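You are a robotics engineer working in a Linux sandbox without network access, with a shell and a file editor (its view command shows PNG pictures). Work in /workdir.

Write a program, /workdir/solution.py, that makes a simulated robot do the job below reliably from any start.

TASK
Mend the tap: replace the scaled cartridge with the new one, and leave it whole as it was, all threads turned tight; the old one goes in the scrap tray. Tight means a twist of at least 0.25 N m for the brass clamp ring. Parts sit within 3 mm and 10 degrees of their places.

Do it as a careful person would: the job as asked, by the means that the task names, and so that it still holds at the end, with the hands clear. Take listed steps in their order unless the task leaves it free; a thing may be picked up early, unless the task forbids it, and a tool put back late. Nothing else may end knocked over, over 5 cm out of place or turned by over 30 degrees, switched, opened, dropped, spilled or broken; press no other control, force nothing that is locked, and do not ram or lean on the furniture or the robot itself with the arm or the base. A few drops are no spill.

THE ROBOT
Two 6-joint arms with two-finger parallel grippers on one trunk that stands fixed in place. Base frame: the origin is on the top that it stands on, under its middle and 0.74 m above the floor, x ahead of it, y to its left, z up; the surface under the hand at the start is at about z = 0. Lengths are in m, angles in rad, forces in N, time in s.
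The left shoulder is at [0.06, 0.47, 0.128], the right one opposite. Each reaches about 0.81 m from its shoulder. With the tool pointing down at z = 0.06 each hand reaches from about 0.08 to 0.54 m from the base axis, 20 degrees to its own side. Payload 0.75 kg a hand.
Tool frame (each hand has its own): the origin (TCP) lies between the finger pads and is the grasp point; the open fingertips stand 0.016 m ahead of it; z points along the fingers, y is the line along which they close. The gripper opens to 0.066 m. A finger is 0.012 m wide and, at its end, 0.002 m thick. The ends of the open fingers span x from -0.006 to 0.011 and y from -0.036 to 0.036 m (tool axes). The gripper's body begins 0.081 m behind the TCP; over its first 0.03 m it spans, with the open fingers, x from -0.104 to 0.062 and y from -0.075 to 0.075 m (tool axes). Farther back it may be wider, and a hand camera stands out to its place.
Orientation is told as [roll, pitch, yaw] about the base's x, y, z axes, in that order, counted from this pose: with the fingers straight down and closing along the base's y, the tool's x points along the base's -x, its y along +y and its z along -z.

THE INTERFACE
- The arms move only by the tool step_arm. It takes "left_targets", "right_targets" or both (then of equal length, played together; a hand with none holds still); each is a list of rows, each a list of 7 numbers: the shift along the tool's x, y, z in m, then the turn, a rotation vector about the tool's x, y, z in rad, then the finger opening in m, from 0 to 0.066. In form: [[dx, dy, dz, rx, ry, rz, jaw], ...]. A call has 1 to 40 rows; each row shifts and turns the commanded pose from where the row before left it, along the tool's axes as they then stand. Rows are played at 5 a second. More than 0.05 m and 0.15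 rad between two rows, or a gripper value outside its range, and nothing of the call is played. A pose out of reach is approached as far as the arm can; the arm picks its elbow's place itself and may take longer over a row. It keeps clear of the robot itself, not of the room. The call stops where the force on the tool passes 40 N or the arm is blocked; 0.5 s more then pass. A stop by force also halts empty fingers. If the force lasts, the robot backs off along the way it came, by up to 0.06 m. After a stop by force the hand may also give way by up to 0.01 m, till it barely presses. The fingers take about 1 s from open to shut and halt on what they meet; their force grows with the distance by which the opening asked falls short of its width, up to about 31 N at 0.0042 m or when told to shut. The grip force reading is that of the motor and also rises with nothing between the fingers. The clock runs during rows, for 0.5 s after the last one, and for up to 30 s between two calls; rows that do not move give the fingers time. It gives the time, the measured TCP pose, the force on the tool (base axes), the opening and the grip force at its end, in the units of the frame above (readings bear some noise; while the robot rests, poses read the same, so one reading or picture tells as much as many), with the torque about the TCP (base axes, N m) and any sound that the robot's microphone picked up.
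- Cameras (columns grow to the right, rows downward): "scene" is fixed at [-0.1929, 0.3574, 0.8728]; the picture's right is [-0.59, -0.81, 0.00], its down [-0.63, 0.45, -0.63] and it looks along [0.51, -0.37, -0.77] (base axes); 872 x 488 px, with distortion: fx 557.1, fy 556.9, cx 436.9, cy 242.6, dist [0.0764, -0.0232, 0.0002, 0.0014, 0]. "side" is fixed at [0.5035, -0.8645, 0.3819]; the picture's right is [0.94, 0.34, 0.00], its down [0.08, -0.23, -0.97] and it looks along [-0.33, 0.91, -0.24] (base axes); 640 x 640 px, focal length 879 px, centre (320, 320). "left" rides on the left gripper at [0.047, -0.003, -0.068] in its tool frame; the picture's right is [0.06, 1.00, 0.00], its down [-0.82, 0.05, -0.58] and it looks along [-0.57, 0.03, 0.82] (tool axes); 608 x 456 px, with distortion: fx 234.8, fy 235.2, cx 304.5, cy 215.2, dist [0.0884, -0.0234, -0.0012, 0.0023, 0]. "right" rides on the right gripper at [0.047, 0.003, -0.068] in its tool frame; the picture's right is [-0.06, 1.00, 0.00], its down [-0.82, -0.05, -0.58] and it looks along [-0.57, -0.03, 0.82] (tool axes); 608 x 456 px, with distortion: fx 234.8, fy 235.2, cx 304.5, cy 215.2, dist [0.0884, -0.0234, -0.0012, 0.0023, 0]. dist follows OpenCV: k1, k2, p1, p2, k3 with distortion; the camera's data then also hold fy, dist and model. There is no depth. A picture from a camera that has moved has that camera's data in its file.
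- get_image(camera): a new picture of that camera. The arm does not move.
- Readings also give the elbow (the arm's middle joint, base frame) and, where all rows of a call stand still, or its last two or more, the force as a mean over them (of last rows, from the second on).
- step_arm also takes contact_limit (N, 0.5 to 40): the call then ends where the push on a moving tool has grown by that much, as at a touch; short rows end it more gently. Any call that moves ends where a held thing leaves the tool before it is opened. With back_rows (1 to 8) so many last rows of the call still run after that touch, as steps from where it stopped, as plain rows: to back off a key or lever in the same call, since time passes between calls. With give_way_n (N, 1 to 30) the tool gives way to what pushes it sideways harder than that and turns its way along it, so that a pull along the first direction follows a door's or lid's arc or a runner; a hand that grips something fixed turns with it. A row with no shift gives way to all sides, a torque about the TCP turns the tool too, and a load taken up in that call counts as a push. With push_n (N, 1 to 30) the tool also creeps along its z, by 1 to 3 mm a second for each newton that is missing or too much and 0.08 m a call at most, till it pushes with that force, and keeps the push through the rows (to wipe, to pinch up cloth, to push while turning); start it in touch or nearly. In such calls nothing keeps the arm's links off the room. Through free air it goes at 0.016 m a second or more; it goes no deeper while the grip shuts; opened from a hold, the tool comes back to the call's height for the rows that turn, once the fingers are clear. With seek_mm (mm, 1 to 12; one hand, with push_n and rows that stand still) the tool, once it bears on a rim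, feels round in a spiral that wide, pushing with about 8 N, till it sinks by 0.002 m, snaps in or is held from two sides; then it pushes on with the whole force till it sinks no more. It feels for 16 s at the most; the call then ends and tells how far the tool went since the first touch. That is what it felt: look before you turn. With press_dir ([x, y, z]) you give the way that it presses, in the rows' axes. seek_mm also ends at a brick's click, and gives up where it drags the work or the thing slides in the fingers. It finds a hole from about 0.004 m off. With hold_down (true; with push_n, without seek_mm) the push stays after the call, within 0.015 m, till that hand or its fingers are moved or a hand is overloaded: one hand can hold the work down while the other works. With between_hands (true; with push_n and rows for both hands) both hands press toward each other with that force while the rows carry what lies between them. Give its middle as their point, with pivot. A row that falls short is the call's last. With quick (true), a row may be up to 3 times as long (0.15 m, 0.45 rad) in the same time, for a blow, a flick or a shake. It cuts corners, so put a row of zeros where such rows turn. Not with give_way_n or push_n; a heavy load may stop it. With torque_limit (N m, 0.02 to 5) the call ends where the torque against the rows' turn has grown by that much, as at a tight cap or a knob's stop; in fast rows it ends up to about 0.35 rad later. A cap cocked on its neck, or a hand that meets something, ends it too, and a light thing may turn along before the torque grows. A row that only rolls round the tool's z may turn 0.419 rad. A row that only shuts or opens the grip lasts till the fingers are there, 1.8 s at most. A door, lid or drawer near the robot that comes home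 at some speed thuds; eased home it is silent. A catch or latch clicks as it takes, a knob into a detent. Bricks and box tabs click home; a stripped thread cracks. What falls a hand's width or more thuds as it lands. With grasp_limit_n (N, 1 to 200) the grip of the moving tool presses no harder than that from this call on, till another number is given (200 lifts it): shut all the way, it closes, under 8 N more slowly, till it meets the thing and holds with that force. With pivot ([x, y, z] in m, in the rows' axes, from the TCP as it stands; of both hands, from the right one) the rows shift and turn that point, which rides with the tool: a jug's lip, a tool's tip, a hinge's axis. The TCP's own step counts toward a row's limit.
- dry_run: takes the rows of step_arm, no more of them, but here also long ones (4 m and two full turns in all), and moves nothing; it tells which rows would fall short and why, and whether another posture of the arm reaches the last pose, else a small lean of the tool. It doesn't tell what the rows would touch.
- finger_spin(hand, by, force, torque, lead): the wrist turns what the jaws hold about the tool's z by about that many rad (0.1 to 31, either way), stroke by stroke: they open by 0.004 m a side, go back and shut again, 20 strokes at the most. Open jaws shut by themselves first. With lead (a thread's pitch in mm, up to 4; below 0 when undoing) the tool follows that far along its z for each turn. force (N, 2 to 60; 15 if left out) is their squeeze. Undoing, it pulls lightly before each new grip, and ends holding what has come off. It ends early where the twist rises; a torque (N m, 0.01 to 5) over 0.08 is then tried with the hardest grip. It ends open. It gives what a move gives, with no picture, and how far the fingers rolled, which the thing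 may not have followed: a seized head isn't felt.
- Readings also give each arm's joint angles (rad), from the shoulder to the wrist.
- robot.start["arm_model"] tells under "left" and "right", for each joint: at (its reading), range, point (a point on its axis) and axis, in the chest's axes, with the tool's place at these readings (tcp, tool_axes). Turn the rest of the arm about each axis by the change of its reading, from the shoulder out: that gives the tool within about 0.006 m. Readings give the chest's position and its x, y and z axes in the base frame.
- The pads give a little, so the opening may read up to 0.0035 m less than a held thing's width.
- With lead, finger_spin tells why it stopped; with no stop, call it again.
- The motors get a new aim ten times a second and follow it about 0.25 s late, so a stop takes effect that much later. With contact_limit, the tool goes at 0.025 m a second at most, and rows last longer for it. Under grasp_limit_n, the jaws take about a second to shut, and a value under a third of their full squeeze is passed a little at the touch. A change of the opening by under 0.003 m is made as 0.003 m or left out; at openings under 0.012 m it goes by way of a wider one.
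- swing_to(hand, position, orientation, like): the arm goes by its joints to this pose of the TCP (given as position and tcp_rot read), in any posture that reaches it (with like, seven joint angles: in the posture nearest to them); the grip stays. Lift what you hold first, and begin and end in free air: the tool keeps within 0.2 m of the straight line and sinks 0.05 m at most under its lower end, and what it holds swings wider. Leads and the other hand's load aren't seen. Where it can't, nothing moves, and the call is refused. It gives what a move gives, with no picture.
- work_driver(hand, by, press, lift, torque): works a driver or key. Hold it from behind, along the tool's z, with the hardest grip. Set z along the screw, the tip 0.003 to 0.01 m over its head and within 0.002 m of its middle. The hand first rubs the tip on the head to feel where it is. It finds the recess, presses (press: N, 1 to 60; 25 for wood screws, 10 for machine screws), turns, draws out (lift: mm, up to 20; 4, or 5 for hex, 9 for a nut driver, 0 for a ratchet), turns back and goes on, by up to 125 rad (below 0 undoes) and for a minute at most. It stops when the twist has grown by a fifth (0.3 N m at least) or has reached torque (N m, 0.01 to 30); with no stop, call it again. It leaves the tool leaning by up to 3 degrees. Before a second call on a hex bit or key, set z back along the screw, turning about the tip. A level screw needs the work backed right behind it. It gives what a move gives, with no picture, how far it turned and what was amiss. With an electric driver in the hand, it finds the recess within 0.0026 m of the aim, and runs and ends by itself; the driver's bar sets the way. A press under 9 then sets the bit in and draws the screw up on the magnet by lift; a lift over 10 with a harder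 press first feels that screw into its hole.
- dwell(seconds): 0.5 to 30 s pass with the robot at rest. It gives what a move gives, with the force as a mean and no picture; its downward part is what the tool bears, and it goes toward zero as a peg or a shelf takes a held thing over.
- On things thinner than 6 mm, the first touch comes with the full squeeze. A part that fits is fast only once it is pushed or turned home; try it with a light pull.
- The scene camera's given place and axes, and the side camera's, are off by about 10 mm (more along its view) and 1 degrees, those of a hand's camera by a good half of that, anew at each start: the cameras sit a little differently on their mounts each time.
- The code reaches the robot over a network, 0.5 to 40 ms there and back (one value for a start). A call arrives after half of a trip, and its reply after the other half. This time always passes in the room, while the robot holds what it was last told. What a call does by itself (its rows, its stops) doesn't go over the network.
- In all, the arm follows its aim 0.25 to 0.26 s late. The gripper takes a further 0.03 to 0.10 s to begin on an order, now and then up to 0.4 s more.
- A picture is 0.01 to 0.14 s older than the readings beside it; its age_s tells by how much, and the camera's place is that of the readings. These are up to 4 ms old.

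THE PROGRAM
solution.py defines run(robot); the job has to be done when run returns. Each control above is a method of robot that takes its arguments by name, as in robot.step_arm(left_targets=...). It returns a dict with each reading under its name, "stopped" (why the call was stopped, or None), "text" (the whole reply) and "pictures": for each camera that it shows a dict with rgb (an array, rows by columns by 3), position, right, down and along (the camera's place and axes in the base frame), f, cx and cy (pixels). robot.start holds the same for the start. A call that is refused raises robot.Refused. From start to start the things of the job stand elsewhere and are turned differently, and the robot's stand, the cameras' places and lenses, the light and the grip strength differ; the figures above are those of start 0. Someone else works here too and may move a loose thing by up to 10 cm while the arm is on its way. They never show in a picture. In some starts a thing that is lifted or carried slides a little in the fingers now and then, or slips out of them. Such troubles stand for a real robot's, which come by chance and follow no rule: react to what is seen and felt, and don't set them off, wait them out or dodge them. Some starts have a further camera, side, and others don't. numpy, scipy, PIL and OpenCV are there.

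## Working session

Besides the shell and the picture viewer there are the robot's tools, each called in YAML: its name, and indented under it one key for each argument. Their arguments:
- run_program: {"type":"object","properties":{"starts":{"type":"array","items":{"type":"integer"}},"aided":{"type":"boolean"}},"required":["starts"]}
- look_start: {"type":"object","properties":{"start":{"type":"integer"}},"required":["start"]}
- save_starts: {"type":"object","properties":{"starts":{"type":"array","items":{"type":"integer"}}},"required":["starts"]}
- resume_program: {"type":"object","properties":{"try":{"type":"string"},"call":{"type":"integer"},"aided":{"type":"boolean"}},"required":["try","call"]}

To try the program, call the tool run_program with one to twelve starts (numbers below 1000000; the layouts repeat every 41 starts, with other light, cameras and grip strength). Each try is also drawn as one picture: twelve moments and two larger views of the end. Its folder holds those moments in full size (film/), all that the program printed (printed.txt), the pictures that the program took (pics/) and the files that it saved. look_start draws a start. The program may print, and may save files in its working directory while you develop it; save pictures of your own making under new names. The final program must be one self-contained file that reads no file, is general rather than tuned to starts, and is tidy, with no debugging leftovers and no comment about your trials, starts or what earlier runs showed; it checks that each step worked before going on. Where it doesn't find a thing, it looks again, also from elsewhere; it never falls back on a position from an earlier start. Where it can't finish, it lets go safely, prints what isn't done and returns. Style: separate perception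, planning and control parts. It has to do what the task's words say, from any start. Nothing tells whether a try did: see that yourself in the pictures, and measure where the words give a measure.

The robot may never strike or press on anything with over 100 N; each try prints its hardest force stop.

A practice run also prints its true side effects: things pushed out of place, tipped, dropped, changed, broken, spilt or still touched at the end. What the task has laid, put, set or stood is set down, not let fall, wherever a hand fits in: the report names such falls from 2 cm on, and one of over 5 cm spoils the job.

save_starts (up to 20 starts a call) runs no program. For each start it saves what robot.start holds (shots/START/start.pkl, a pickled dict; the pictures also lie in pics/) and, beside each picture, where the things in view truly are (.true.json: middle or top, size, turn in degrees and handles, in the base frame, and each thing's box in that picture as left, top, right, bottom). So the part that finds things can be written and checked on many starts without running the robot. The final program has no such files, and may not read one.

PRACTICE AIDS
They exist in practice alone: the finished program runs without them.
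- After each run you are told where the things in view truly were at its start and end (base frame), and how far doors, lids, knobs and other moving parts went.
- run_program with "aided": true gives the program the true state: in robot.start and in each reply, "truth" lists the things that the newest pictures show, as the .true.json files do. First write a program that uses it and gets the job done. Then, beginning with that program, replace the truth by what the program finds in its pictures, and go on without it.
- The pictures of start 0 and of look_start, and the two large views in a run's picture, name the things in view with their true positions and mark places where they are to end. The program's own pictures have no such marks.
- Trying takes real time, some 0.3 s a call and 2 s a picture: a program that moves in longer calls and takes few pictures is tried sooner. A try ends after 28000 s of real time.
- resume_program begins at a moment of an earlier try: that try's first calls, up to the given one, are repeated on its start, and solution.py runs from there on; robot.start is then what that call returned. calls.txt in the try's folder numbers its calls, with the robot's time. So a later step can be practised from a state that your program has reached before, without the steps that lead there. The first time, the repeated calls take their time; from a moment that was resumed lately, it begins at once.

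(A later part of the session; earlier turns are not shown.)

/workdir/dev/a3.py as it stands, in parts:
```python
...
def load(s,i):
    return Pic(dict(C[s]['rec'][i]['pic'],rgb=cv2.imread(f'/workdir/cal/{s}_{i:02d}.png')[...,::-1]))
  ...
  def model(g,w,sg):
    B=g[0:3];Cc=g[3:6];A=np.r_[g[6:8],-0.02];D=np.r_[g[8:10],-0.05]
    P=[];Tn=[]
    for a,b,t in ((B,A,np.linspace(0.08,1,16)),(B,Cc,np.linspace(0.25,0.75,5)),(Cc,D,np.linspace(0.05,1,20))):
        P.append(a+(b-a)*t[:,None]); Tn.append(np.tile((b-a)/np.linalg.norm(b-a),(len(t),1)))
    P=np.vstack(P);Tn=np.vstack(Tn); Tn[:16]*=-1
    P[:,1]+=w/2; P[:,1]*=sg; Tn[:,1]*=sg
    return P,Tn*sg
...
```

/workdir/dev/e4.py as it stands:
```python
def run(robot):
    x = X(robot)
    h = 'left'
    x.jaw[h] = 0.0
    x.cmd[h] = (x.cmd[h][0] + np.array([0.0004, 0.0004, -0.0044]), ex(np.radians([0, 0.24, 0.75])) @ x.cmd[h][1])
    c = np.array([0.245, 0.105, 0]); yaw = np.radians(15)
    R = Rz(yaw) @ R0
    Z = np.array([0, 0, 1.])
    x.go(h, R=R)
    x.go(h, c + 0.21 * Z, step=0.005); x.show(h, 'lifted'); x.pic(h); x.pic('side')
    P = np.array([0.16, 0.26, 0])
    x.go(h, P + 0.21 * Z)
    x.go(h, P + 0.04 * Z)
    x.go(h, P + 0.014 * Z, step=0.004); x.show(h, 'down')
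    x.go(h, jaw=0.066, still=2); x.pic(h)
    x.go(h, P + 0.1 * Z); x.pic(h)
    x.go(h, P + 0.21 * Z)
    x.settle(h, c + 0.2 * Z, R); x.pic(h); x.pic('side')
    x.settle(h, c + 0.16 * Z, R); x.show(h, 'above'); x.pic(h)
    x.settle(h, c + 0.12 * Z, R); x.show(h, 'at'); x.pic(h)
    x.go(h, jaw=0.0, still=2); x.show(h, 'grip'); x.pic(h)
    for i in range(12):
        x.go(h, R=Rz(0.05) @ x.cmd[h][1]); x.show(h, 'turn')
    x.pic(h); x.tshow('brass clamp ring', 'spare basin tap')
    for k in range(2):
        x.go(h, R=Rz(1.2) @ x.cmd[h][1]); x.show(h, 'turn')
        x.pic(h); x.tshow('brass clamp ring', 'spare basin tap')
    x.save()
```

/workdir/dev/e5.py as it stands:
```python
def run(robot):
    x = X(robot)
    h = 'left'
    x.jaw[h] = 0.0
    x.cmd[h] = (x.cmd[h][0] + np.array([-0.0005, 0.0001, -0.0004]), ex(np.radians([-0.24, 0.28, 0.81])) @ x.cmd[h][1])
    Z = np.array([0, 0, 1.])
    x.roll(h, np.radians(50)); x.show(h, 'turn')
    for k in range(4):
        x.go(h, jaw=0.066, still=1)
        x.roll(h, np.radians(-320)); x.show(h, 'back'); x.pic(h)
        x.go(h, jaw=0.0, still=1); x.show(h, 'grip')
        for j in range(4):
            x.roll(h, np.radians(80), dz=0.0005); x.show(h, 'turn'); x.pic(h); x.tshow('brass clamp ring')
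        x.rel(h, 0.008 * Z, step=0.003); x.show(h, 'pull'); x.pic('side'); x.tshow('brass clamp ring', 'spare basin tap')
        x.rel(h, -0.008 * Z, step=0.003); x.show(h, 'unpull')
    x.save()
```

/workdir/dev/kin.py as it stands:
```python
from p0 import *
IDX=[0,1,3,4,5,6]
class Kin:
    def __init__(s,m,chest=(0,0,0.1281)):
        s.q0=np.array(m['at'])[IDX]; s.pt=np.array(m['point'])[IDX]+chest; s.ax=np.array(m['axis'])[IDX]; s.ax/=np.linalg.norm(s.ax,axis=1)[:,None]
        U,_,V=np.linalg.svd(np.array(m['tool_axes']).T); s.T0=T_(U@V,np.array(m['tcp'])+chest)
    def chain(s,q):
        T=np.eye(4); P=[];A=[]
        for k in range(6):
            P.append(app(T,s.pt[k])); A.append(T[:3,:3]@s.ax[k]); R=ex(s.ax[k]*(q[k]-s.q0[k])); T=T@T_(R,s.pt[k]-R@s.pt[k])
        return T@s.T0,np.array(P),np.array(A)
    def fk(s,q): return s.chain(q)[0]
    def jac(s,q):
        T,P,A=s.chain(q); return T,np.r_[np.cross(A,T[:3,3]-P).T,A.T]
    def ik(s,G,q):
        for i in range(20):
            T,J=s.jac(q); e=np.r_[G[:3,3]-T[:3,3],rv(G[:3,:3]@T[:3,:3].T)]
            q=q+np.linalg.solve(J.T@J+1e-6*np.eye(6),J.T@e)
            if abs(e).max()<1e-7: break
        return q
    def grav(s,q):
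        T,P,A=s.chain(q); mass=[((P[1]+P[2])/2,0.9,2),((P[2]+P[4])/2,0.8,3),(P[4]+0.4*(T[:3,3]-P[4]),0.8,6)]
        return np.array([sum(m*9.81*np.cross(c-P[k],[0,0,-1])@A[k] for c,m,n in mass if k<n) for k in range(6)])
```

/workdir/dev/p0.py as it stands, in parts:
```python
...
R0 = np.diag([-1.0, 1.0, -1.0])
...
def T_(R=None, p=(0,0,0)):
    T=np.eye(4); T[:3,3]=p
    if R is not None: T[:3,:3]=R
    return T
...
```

```bash
cd /workdir; python - <<'E'
import json,glob,numpy as np
out=[]
for s in range(41):
    t={}
    for f in glob.glob(f'shots/{s}/pics/*.true.json')+glob.glob(f'shots/{s+41}/pics/*.true.json')[:0]:
        for x in json.load(open(f))['things']: t[x['name']]=x
    c=t['new cartridge']; p=np.array(c['centre'][:2]); a=np.array(t['chrome dome']['centre'][:2]); L=t.get('tap leaflet')
    def dl(p):
        if not L: return 9
        y=np.radians(L['yaw']); u=np.array([np.cos(y),np.sin(y)]); n=np.array([-u[1],u[0]])
        d=p-L['centre'][:2]; return np.hypot(max(0,abs(d@u)-0.21),max(0,-d@n-0.0965))
    tr=t['scrap']['top'][:2] if 'scrap' in t else [9,9]
    print(s,p,c['tilt'],'lf%.0f tp%.0f sh%.0f'%(100*dl(p),100*np.linalg.norm(p-a),100*np.linalg.norm(p-[0.06,0.47])),'| lf%.0f L%.0f R%.0f'%(100*dl(a),100*np.linalg.norm(a-[0.06,0.47]),100*np.linalg.norm(a-[0.06,-0.47])),'| lf%.0f'%(100*dl(np.array(tr))),end='\n' if s%2 else '     ')
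E
```

```text
0 [0.302 0.354] 0 lf10 tp26 sh27 | lf19 L41 R60 | lf23     1 [0.302 0.287] 0 lf14 tp25 sh30 | lf16 L48 R55 | lf16
2 [0.3   0.222] 0 lf13 tp20 sh35 | lf24 L46 R53 | lf19     3 [0.151 0.339] 90 lf28 tp31 sh16 | lf20 L46 R54 | lf21
4 [0.209 0.283] 0 lf18 tp25 sh24 | lf20 L48 R54 | lf26     5 [0.148 0.183] 90 lf30 tp18 sh30 | lf21 L48 R50 | lf17
6 [0.237 0.453] 0 lf900 tp39 sh18 | lf900 L43 R55 | lf900     7 [0.186 0.257] 0 lf27 tp25 sh25 | lf23 L48 R50 | lf21
8 [0.349 0.225] 0 lf11 tp23 sh38 | lf14 L54 R53 | lf20     9 [0.376 0.266] 0 lf7 tp21 sh38 | lf21 L42 R60 | lf26
10 [0.378 0.311] 0 lf12 tp30 sh36 | lf27 L43 R56 | lf17     11 [0.127 0.16 ] 0 lf31 tp24 sh32 | lf24 L55 R43 | lf20
12 [0.159 0.338] 90 lf34 tp36 sh16 | lf13 L53 R54 | lf19     13 [0.315 0.203] 0 lf7 tp25 sh37 | lf19 L53 R47 | lf22
14 [0.259 0.317] 0 lf23 tp37 sh25 | lf14 L58 R49 | lf21     15 [0.336 0.177] 14 lf13 tp26 sh40 | lf26 L55 R44 | lf24
16 [0.133 0.253] 0 lf26 tp23 sh23 | lf14 L46 R57 | lf24     17 [0.269 0.257] 0 lf16 tp24 sh30 | lf20 L49 R52 | lf21
18 [0.2   0.321] 90 lf27 tp35 sh20 | lf24 L52 R46 | lf20     19 [0.214 0.365] 0 lf20 tp33 sh19 | lf15 L48 R55 | lf24
20 [0.102 0.332] 0 lf30 tp37 sh14 | lf15 L51 R48 | lf18     21 [0.261 0.332] 0 lf23 tp35 sh24 | lf12 L54 R52 | lf17
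22 [0.257 0.26 ] 0 lf16 tp27 sh29 | lf24 L50 R48 | lf21     23 [0.312 0.292] 90 lf10 tp33 sh31 | lf21 L52 R47 | lf28
24 [0.297 0.227] 0 lf19 tp24 sh34 | lf14 L53 R51 | lf17     25 [0.183 0.33 ] 0 lf24 tp25 sh19 | lf14 L43 R60 | lf29
26 [0.188 0.309] 15 lf25 tp24 sh21 | lf22 L43 R56 | lf25     27 [0.177 0.351] 0 lf24 tp33 sh17 | lf23 L48 R52 | lf25
28 [0.265 0.344] 0 lf17 tp32 sh24 | lf17 L48 R53 | lf20     29 [0.326 0.302] 90 lf6 tp34 sh31 | lf19 L50 R48 | lf18
30 [0.394 0.215] 15 lf7 tp25 sh42 | lf25 L47 R53 | lf21     31 [0.218 0.225] 90 lf15 tp20 sh29 | lf17 L46 R52 | lf23
32 [0.357 0.22 ] 0 lf12 tp17 sh39 | lf14 L50 R59 | lf23     33 [0.335 0.247] 0 lf6 tp22 sh35 | lf22 L43 R56 | lf25
34 [0.31  0.298] 0 lf12 tp37 sh30 | lf17 L59 R46 | lf25     35 [0.337 0.149] 0 lf7 tp18 sh42 | lf21 L46 R52 | lf19
36 [0.277 0.297] 0 lf24 tp39 sh28 | lf25 L58 R41 | lf15     37 [0.221 0.409] 0 lf900 tp29 sh17 | lf900 L43 R67 | lf900
38 [0.327 0.361] 90 lf19 tp41 sh29 | lf19 L55 R47 | lf21     39 [0.321 0.342] 0 lf13 tp32 sh29 | lf22 L45 R53 | lf22
40 [0.341 0.27 ] 0 lf12 tp32 sh34 | lf17 L56 R48 | lf13     
```

```bash
cd /workdir; cat > dev/a10.py <<'E'
import sys; sys.path.insert(0,'/workdir/dev')
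from kin import *
C=pickle.load(open('/workdir/dev/calib.pkl','rb'))
for s in C:
  for i0,h in ((0,'left'),(35,'right')):
    K=Kin(C[s]['model'][h]); A=[];B=[];DQ=[]; qp=None
    for e in C[s]['rec'][i0:i0+35]:
        q=e['q'][IDX]; qr=K.ik(e['Tr'],q); qc=K.ik(e['cmd'],q); T,J=K.jac(qr)
        A.append(qc-qr); B.append(-J.T@np.r_[e['F'],e['M']]); DQ.append(0*q if qp is None else qc-qp); qp=qc
    A,B,DQ=map(np.array,(A,B,DQ))
    print(s,h,'K',[int(np.polyfit(A[:,j],B[:,j],1)[0]) for j in range(6)],'r',[round(np.corrcoef(A[:,j],B[:,j])[0,1],2).item() for j in range(6)],
      '\n    lag-',np.array([np.degrees(np.median(A[DQ[:,j]<-0.02,j])) for j in range(6)]).round(2),'lag+',np.array([np.degrees(np.median(A[DQ[:,j]>0.02,j])) for j in range(6)]).round(2))
L=pickle.load(open('/workdir/runs/013_start0/log.pkl','rb')); K=Kin(pickle.load(open('/workdir/shots/0/start.pkl','rb'))['arm_model']['left'])
for n,a,r,c in L[:26]:
    if n!='step_arm': continue
    q=np.array(r['left_joint angles'])[IDX]; qr=K.ik(T_(Rot.from_euler('xyz',r['left_tcp_rot']).as_matrix()@R0,r['left_position']),q); qc=K.ik(T_(c['left'][1],c['left'][0]),q); T,J=K.jac(qr)
    print(np.degrees(qc-qr).round(2),(-J.T@np.r_[r['left_ft_force'],r['left_moment']]).round(2))
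E
python dev/a10.py; grep -n "roll(" dev/e5.py dev/e4.py | head
```

```text
1 left K [11, 2, 245, 2, -91, 3] r [0.11, 0.03, 0.65, 0.06, -0.24, 0.5] 
    lag- [-0.14 -1.25 -0.49  0.2  -0.47 -0.24] lag+ [-0.06  0.55  0.64  0.33  0.07  0.3 ]
1 right K [10, -3, 144, 6, -29, 1] r [0.21, -0.03, 0.39, 0.23, -0.09, 0.37] 
    lag- [-0.15 -0.96 -0.64  0.21 -0.14 -0.46] lag+ [0.15 0.75 0.27 0.33 0.46 0.09]
8 left K [20, 10, 153, 6, -7, 5] r [0.15, 0.09, 0.35, 0.11, -0.02, 0.51] 
    lag- [-0.01 -1.18 -0.19 -0.29 -0.44 -0.06] lag+ [ 0.3   0.73  0.5  -0.13  0.09  0.25]
8 right K [24, -14, 206, 6, -125, 2] r [0.33, -0.13, 0.56, 0.21, -0.34, 0.52] 
    lag- [-0.18 -0.97 -0.84  0.1  -0.17 -0.31] lag+ [0.05 0.69 0.1  0.39 0.46 0.17]
14 left K [6, -1, 313, 15, -138, 0] r [0.05, -0.01, 0.72, 0.41, -0.32, 0.11] 
    lag- [-0.01 -1.13 -0.71 -0.19 -0.4  -0.24] lag+ [0.17 0.91 0.28 0.12 0.27 0.12]
14 right K [59, -12, 364, 8, -102, 4] r [0.57, -0.14, 0.78, 0.17, -0.24, 0.54] 
    lag- [-0.21 -1.14 -0.46  0.01 -0.34 -0.32] lag+ [0.23 0.63 0.46 0.09 0.22 0.14]
37 left K [35, 27, 293, 18, -87, 2] r [0.33, 0.34, 0.69, 0.22, -0.21, 0.36] 
    lag- [ 0.02 -1.06 -0.58  0.02 -0.38 -0.1 ] lag+ [ 0.12  0.87  0.2   0.12 -0.04  0.14]
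37 right K [18, -26, 277, -14, -171, 4] r [0.21, -0.21, 0.68, -0.29, -0.36, 0.63] 
    lag- [-0.39 -1.87 -0.88  0.48 -0.32 -0.43] lag+ [-0.07  0.03  0.41  0.74  0.18 -0.  ]
[-0.07 -1.56  4.21  0.35 -4.7   0.11] [-0.06 -3.17 -1.96 -0.03  0.55 -0.  ]
[-0.04 -1.05  4.39  0.31 -5.13  0.01] [ 0.21 -2.12 -1.54  0.01 -0.26 -0.03]
[-0.04 -0.97  4.67  0.53 -5.01 -0.  ] [-0.33  0.38  5.11 -0.12  3.26 -0.03]
[-0.17 -0.89  4.43  0.74 -4.88 -0.02] [ 0.21 -0.05  4.51  0.18  3.06  0.05]
[-0.26 -0.86  4.4   0.54 -4.87  0.05] [-0.42  0.06  4.69 -0.1   3.12  0.02]
[-0.26 -0.8   4.39  0.44 -4.82  0.2 ] [-0.27 -0.41  3.07 -0.01  2.18  0.  ]
[-0.29 -0.74  4.38  0.33 -4.79  0.11] [-0.36 -0.03  3.78 -0.14  2.58  0.04]
[-0.3  -0.65  4.32  0.24 -4.75  0.1 ] [-0.13 -0.04  3.77 -0.02  2.57  0.04]
[-0.16 -0.41  4.31  0.21 -4.81  0.17] [-0.07  0.07  3.67  0.    2.37  0.01]
[-0.2  -0.13  4.53  0.31 -5.17  0.11] [0.34 1.58 3.92 0.04 1.7  0.02]
[-0.21  0.37  4.78  0.32 -5.63  0.1 ] [-0.09  4.34  5.38 -0.19  1.26 -0.  ]
[-0.16  1.03  4.81  0.29 -5.8   0.15] [-0.25  5.78  5.06 -0.17  0.17 -0.03]
[-0.19  0.06  4.03  0.28 -4.76  0.14] [-0.16 -2.   -3.69 -0.15 -1.35 -0.04]
[-0.03  0.6   3.9  -0.03 -4.31  0.28] [-0.28 -1.46 -4.97 -0.24 -2.63 -0.04]
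[ 0.01  0.85  4.44 -0.   -4.62  0.54] [-0.06  1.79  1.62 -0.16 -0.05 -0.05]
[ 0.01  0.82  4.6   0.32 -5.08  0.18] [ 0.36  2.25  1.91  0.11 -0.05  0.02]
[-0.03  0.78  4.43  0.47 -4.88 -0.05] [-0.2   1.87  1.92  0.04  0.14 -0.01]
[-0.08  0.74  4.39  0.51 -4.75  0.02] [-0.17  1.35  2.05  0.04  0.53 -0.03]
[-0.05  0.97  4.46  0.49 -4.93  0.05] [0.2  2.74 2.89 0.28 0.42 0.01]
[-0.12  1.55  4.54  0.41 -5.14  0.04] [ 0.11  6.73  6.24  0.16  0.66 -0.01]
[-0.16  2.31  4.43  0.42 -5.15 -0.06] [-0.07  8.77  7.3   0.09  0.37 -0.01]
[-0.08  2.88  4.61  0.29 -5.52  0.15] [ 0.19 11.37  8.04  0.18 -0.62  0.01]
dev/e5.py:7:    x.roll(h, np.radians(50)); x.show(h, 'turn')
dev/e5.py:10:        x.roll(h, np.radians(-320)); x.show(h, 'back'); x.pic(h)
dev/e5.py:13:            x.roll(h, np.radians(80), dz=0.0005); x.show(h, 'turn'); x.pic(h); x.tshow('brass clamp ring')
```

```bash
mkdir -p /workdir/src; cd /workdir/src; cat > 1_geometry.py <<'E'
"""Mend a mixer tap: swap its scaled cartridge for the new one and put it together again.

The file has five parts: geometry, the shapes of the things, perception, planning and control.
The job at the end strings them together. Poses are 4 x 4 matrices in the base frame.
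"""
from collections import namedtuple
from itertools import product

import cv2
import numpy as np
from scipy.spatial import ConvexHull
from scipy.spatial.transform import Rotation

MM = 0.001
DEG = np.pi / 180
X, Y, Z = np.eye(3)


class Trouble(Exception):
    """A step did not come off."""


# ---------------------------------------------------------------------------------------------
# Geometry
# ---------------------------------------------------------------------------------------------

def rotation(vector):
    return cv2.Rodrigues(np.asarray(vector, float))[0]


def rotation_vector(matrix):
    return Rotation.from_matrix(matrix).as_rotvec()


def frame(position=(0, 0, 0), axes=np.eye(3)):
    pose = np.eye(4)
    pose[:3, :3], pose[:3, 3] = axes, position
    return pose


def frame_of_axes(position, axes):
    """The pose with these roughly orthogonal x, y and z axes."""
    u, _, v = np.linalg.svd(np.transpose(axes))
    return frame(position, u @ v)


def inverse(pose):
    return frame(-pose[:3, :3].T @ pose[:3, 3], pose[:3, :3].T)


def transform(pose, points):
    return points @ pose[:3, :3].T + pose[:3, 3]


def motion(twist):
    """The pose for a shift and a rotation vector, given as six numbers."""
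    return frame(twist[:3], rotation(twist[3:]))


def twist_of(pose):
    return np.r_[pose[:3, 3], rotation_vector(pose[:3, :3])]


def turn(vector, point=(0, 0, 0)):
    """The rotation about an axis through a point."""
    axes = rotation(vector)
    return frame(point - axes @ point, axes)


def raised(pose, height):
    return frame(height * Z) @ pose


def between(start, end, share):
    swing = rotation_vector(start[:3, :3].T @ end[:3, :3])
    return frame(start[:3, 3] + share * (end[:3, 3] - start[:3, 3]),
                 start[:3, :3] @ rotation(share * swing))


def upright(position, yaw=0.0):
    return frame(position, rotation(yaw * Z))


def yaw_of(pose):
    return np.arctan2(pose[1, 0] - pose[0, 1], pose[0, 0] + pose[1, 1])


def lean_of(pose):
    """The angle between the pose's z axis and straight up."""
    return np.arccos(np.clip(pose[2, 2], -1, 1))


def wrapped(angle):
    return (angle + np.pi) % (2 * np.pi) - np.pi


def norm(vectors):
    return np.linalg.norm(vectors, axis=-1)


def unit(vectors):
    return vectors / np.maximum(norm(vectors), 1e-12)[..., None]


def jacobian(function, size):
    """The value of a function at zero and its derivative there."""
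    value = function(np.zeros(size))
    return value, np.stack([(function(step) - value) / 1e-6 for step in np.eye(size) * 1e-6], -1)


HAND_DOWN = frame(axes=np.diag([-1.0, 1.0, -1.0]))


class Kinematics:
    """A waist, two links in a vertical plane and a wrist whose three axes meet."""

    def __init__(self, model, chest):
        self.used = [i for i, axis in enumerate(model['axis']) if norm(axis) > 0.5]
        self.points = transform(chest, np.array(model['point'])[self.used])
        self.axes = unit(np.array(model['axis'])[self.used] @ chest[:3, :3].T)
        self.limits = np.array(model['range'])[self.used]
        self.tool = chest @ frame_of_axes(model['tcp'], model['tool_axes'])
        self.rest = np.array(model['at'])[self.used]
        straight = np.r_[self.rest[:3], 0, 0, 0]
        self.tool, self.points, self.axes = self.chain(straight)
        self.rest = straight
        self.shoulder = self.points[1]
        self.wrist_in_tool = transform(inverse(self.tool), self.points[4])
        self.links = norm(self.points[[2, 4]] - self.points[[1, 2]])
        self.rest_angles = self._arm_angles(self.points[4])
        self.wrist_frame = frame_of_axes(
            (0, 0, 0), [self.axes[3], self.axes[4], np.cross(self.axes[3], self.axes[4])])[:3, :3]
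        self.roll_sense = np.sign(self.axes[3] @ self.axes[5])

    def chain(self, joints):
        """The tool's pose, and a point and the direction of each joint's axis."""
        pose, points, axes = np.eye(4), [], []
        for point, axis, angle in zip(self.points, self.axes, joints - self.rest):
            points.append(transform(pose, point))
            axes.append(pose[:3, :3] @ axis)
            pose = pose @ turn(axis * angle, point)
        return pose @ self.tool, np.array(points), np.array(axes)

    def forward(self, joints):
        return self.chain(joints)[0]

    def levers(self, joints):
        """How the tool's position changes with each joint, one row a joint."""
        pose, points, axes = self.chain(joints)
        return np.cross(axes, pose[:3, 3] - points)

    def _arm_angles(self, wrist):
        offset = wrist - self.shoulder
        upper, fore = self.links
        span = min(norm(offset), upper + fore)
        at_shoulder = np.arccos(np.clip((upper**2 + span**2 - fore**2) / (2 * upper * span), -1, 1))
        at_elbow = np.arccos(np.clip((upper**2 + fore**2 - span**2) / (2 * upper * fore), -1, 1))
        rise = np.arctan2(offset[2], norm(offset[:2]))
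        return -np.array([np.arctan2(offset[1], offset[0]), rise + at_shoulder, at_elbow])

    def inverse(self, pose):
        """Joint angles for the pose with the elbow up; beyond reach, the elbow is straight."""
        arm = self.rest[:3] + self._arm_angles(transform(pose, self.wrist_in_tool)) - self.rest_angles
        arm[0] = wrapped(arm[0])
        carried = np.eye(3)
        for axis, angle in zip(self.axes, arm - self.rest[:3]):
            carried = carried @ rotation(axis * angle)
        m = self.wrist_frame.T @ carried.T @ pose[:3, :3] @ self.tool[:3, :3].T @ self.wrist_frame
        return np.r_[arm, np.arctan2(m[1, 0], -m[2, 0]), np.arccos(np.clip(m[0, 0], -1, 1)),
                     self.roll_sense * np.arctan2(m[0, 1], m[0, 2])]
E
cat > /tmp/t.py <<'E'
exec(open('/workdir/src/1_geometry.py').read())
import pickle
np.set_printoptions(precision=4,suppress=True)
C=pickle.load(open('/workdir/dev/calib.pkl','rb'))
st=pickle.load(open('/workdir/shots/1/start.pkl','rb')); print([k for k in st], st['chest axes'])
for s in (1,8):
  for i0,h in ((0,'left'),(35,'right')):
    K=Kinematics(C[s]['model'][h],frame((0,0,0.1281))); E=[];E2=[]
    for e in C[s]['rec'][i0:i0+35]:
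        q=K.inverse(e['Tr']); E.append(q-e['q'][K.used]); E2.append(twist_of(inverse(e['Tr'])@K.forward(q)))
    print(np.abs(E).max(0),np.abs(E2).max(0)*1000,K.wrist_in_tool,K.links,K.roll_sense)
E
python /tmp/t.py
```

```text
['stopped', 'text', 'time', 'left_position', 'left_tcp_rot', 'left_ft_force', 'left_moment', 'left_width', 'left_finger_force', 'left_joint angles', 'left_elbow', 'right_position', 'right_tcp_rot', 'right_ft_force', 'right_moment', 'right_width', 'right_finger_force', 'right_joint angles', 'right_elbow', 'chest position', 'chest axes', 'pictures', 'arm_model'] [[1.0, 0.0004, 0.0], [-0.0004, 1.0, 0.0], [0.0, 0.0, 1.0]]
[0.0017 0.0021 0.0026 0.0022 0.0029 0.0027] [0.0216 0.0258 0.0102 0.0884 0.1094 0.0091] [-0.0001 -0.     -0.1997] [0.3059 0.3   ] 1.0
[1.2786 0.0014 0.0022 0.3058 0.0794 6.0084] [190.7872 250.2357  31.259    0.086    0.112    0.0298] [-0.0001  0.0001 -0.1997] [0.3059 0.3   ] 1.0
[0.0014 0.0022 0.0056 0.0013 0.0032 0.0022] [0.0212 0.0141 0.0141 0.0915 0.071  0.0128] [-0.      0.0001 -0.1997] [0.3059 0.3   ] 1.0
[0.9182 0.002  0.0037 0.3608 0.0973 5.9172] [177.9662 212.1425  37.7222   0.0714   0.1211   0.0046] [-0.0002 -0.     -0.1998] [0.3059 0.3001] 1.0
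```

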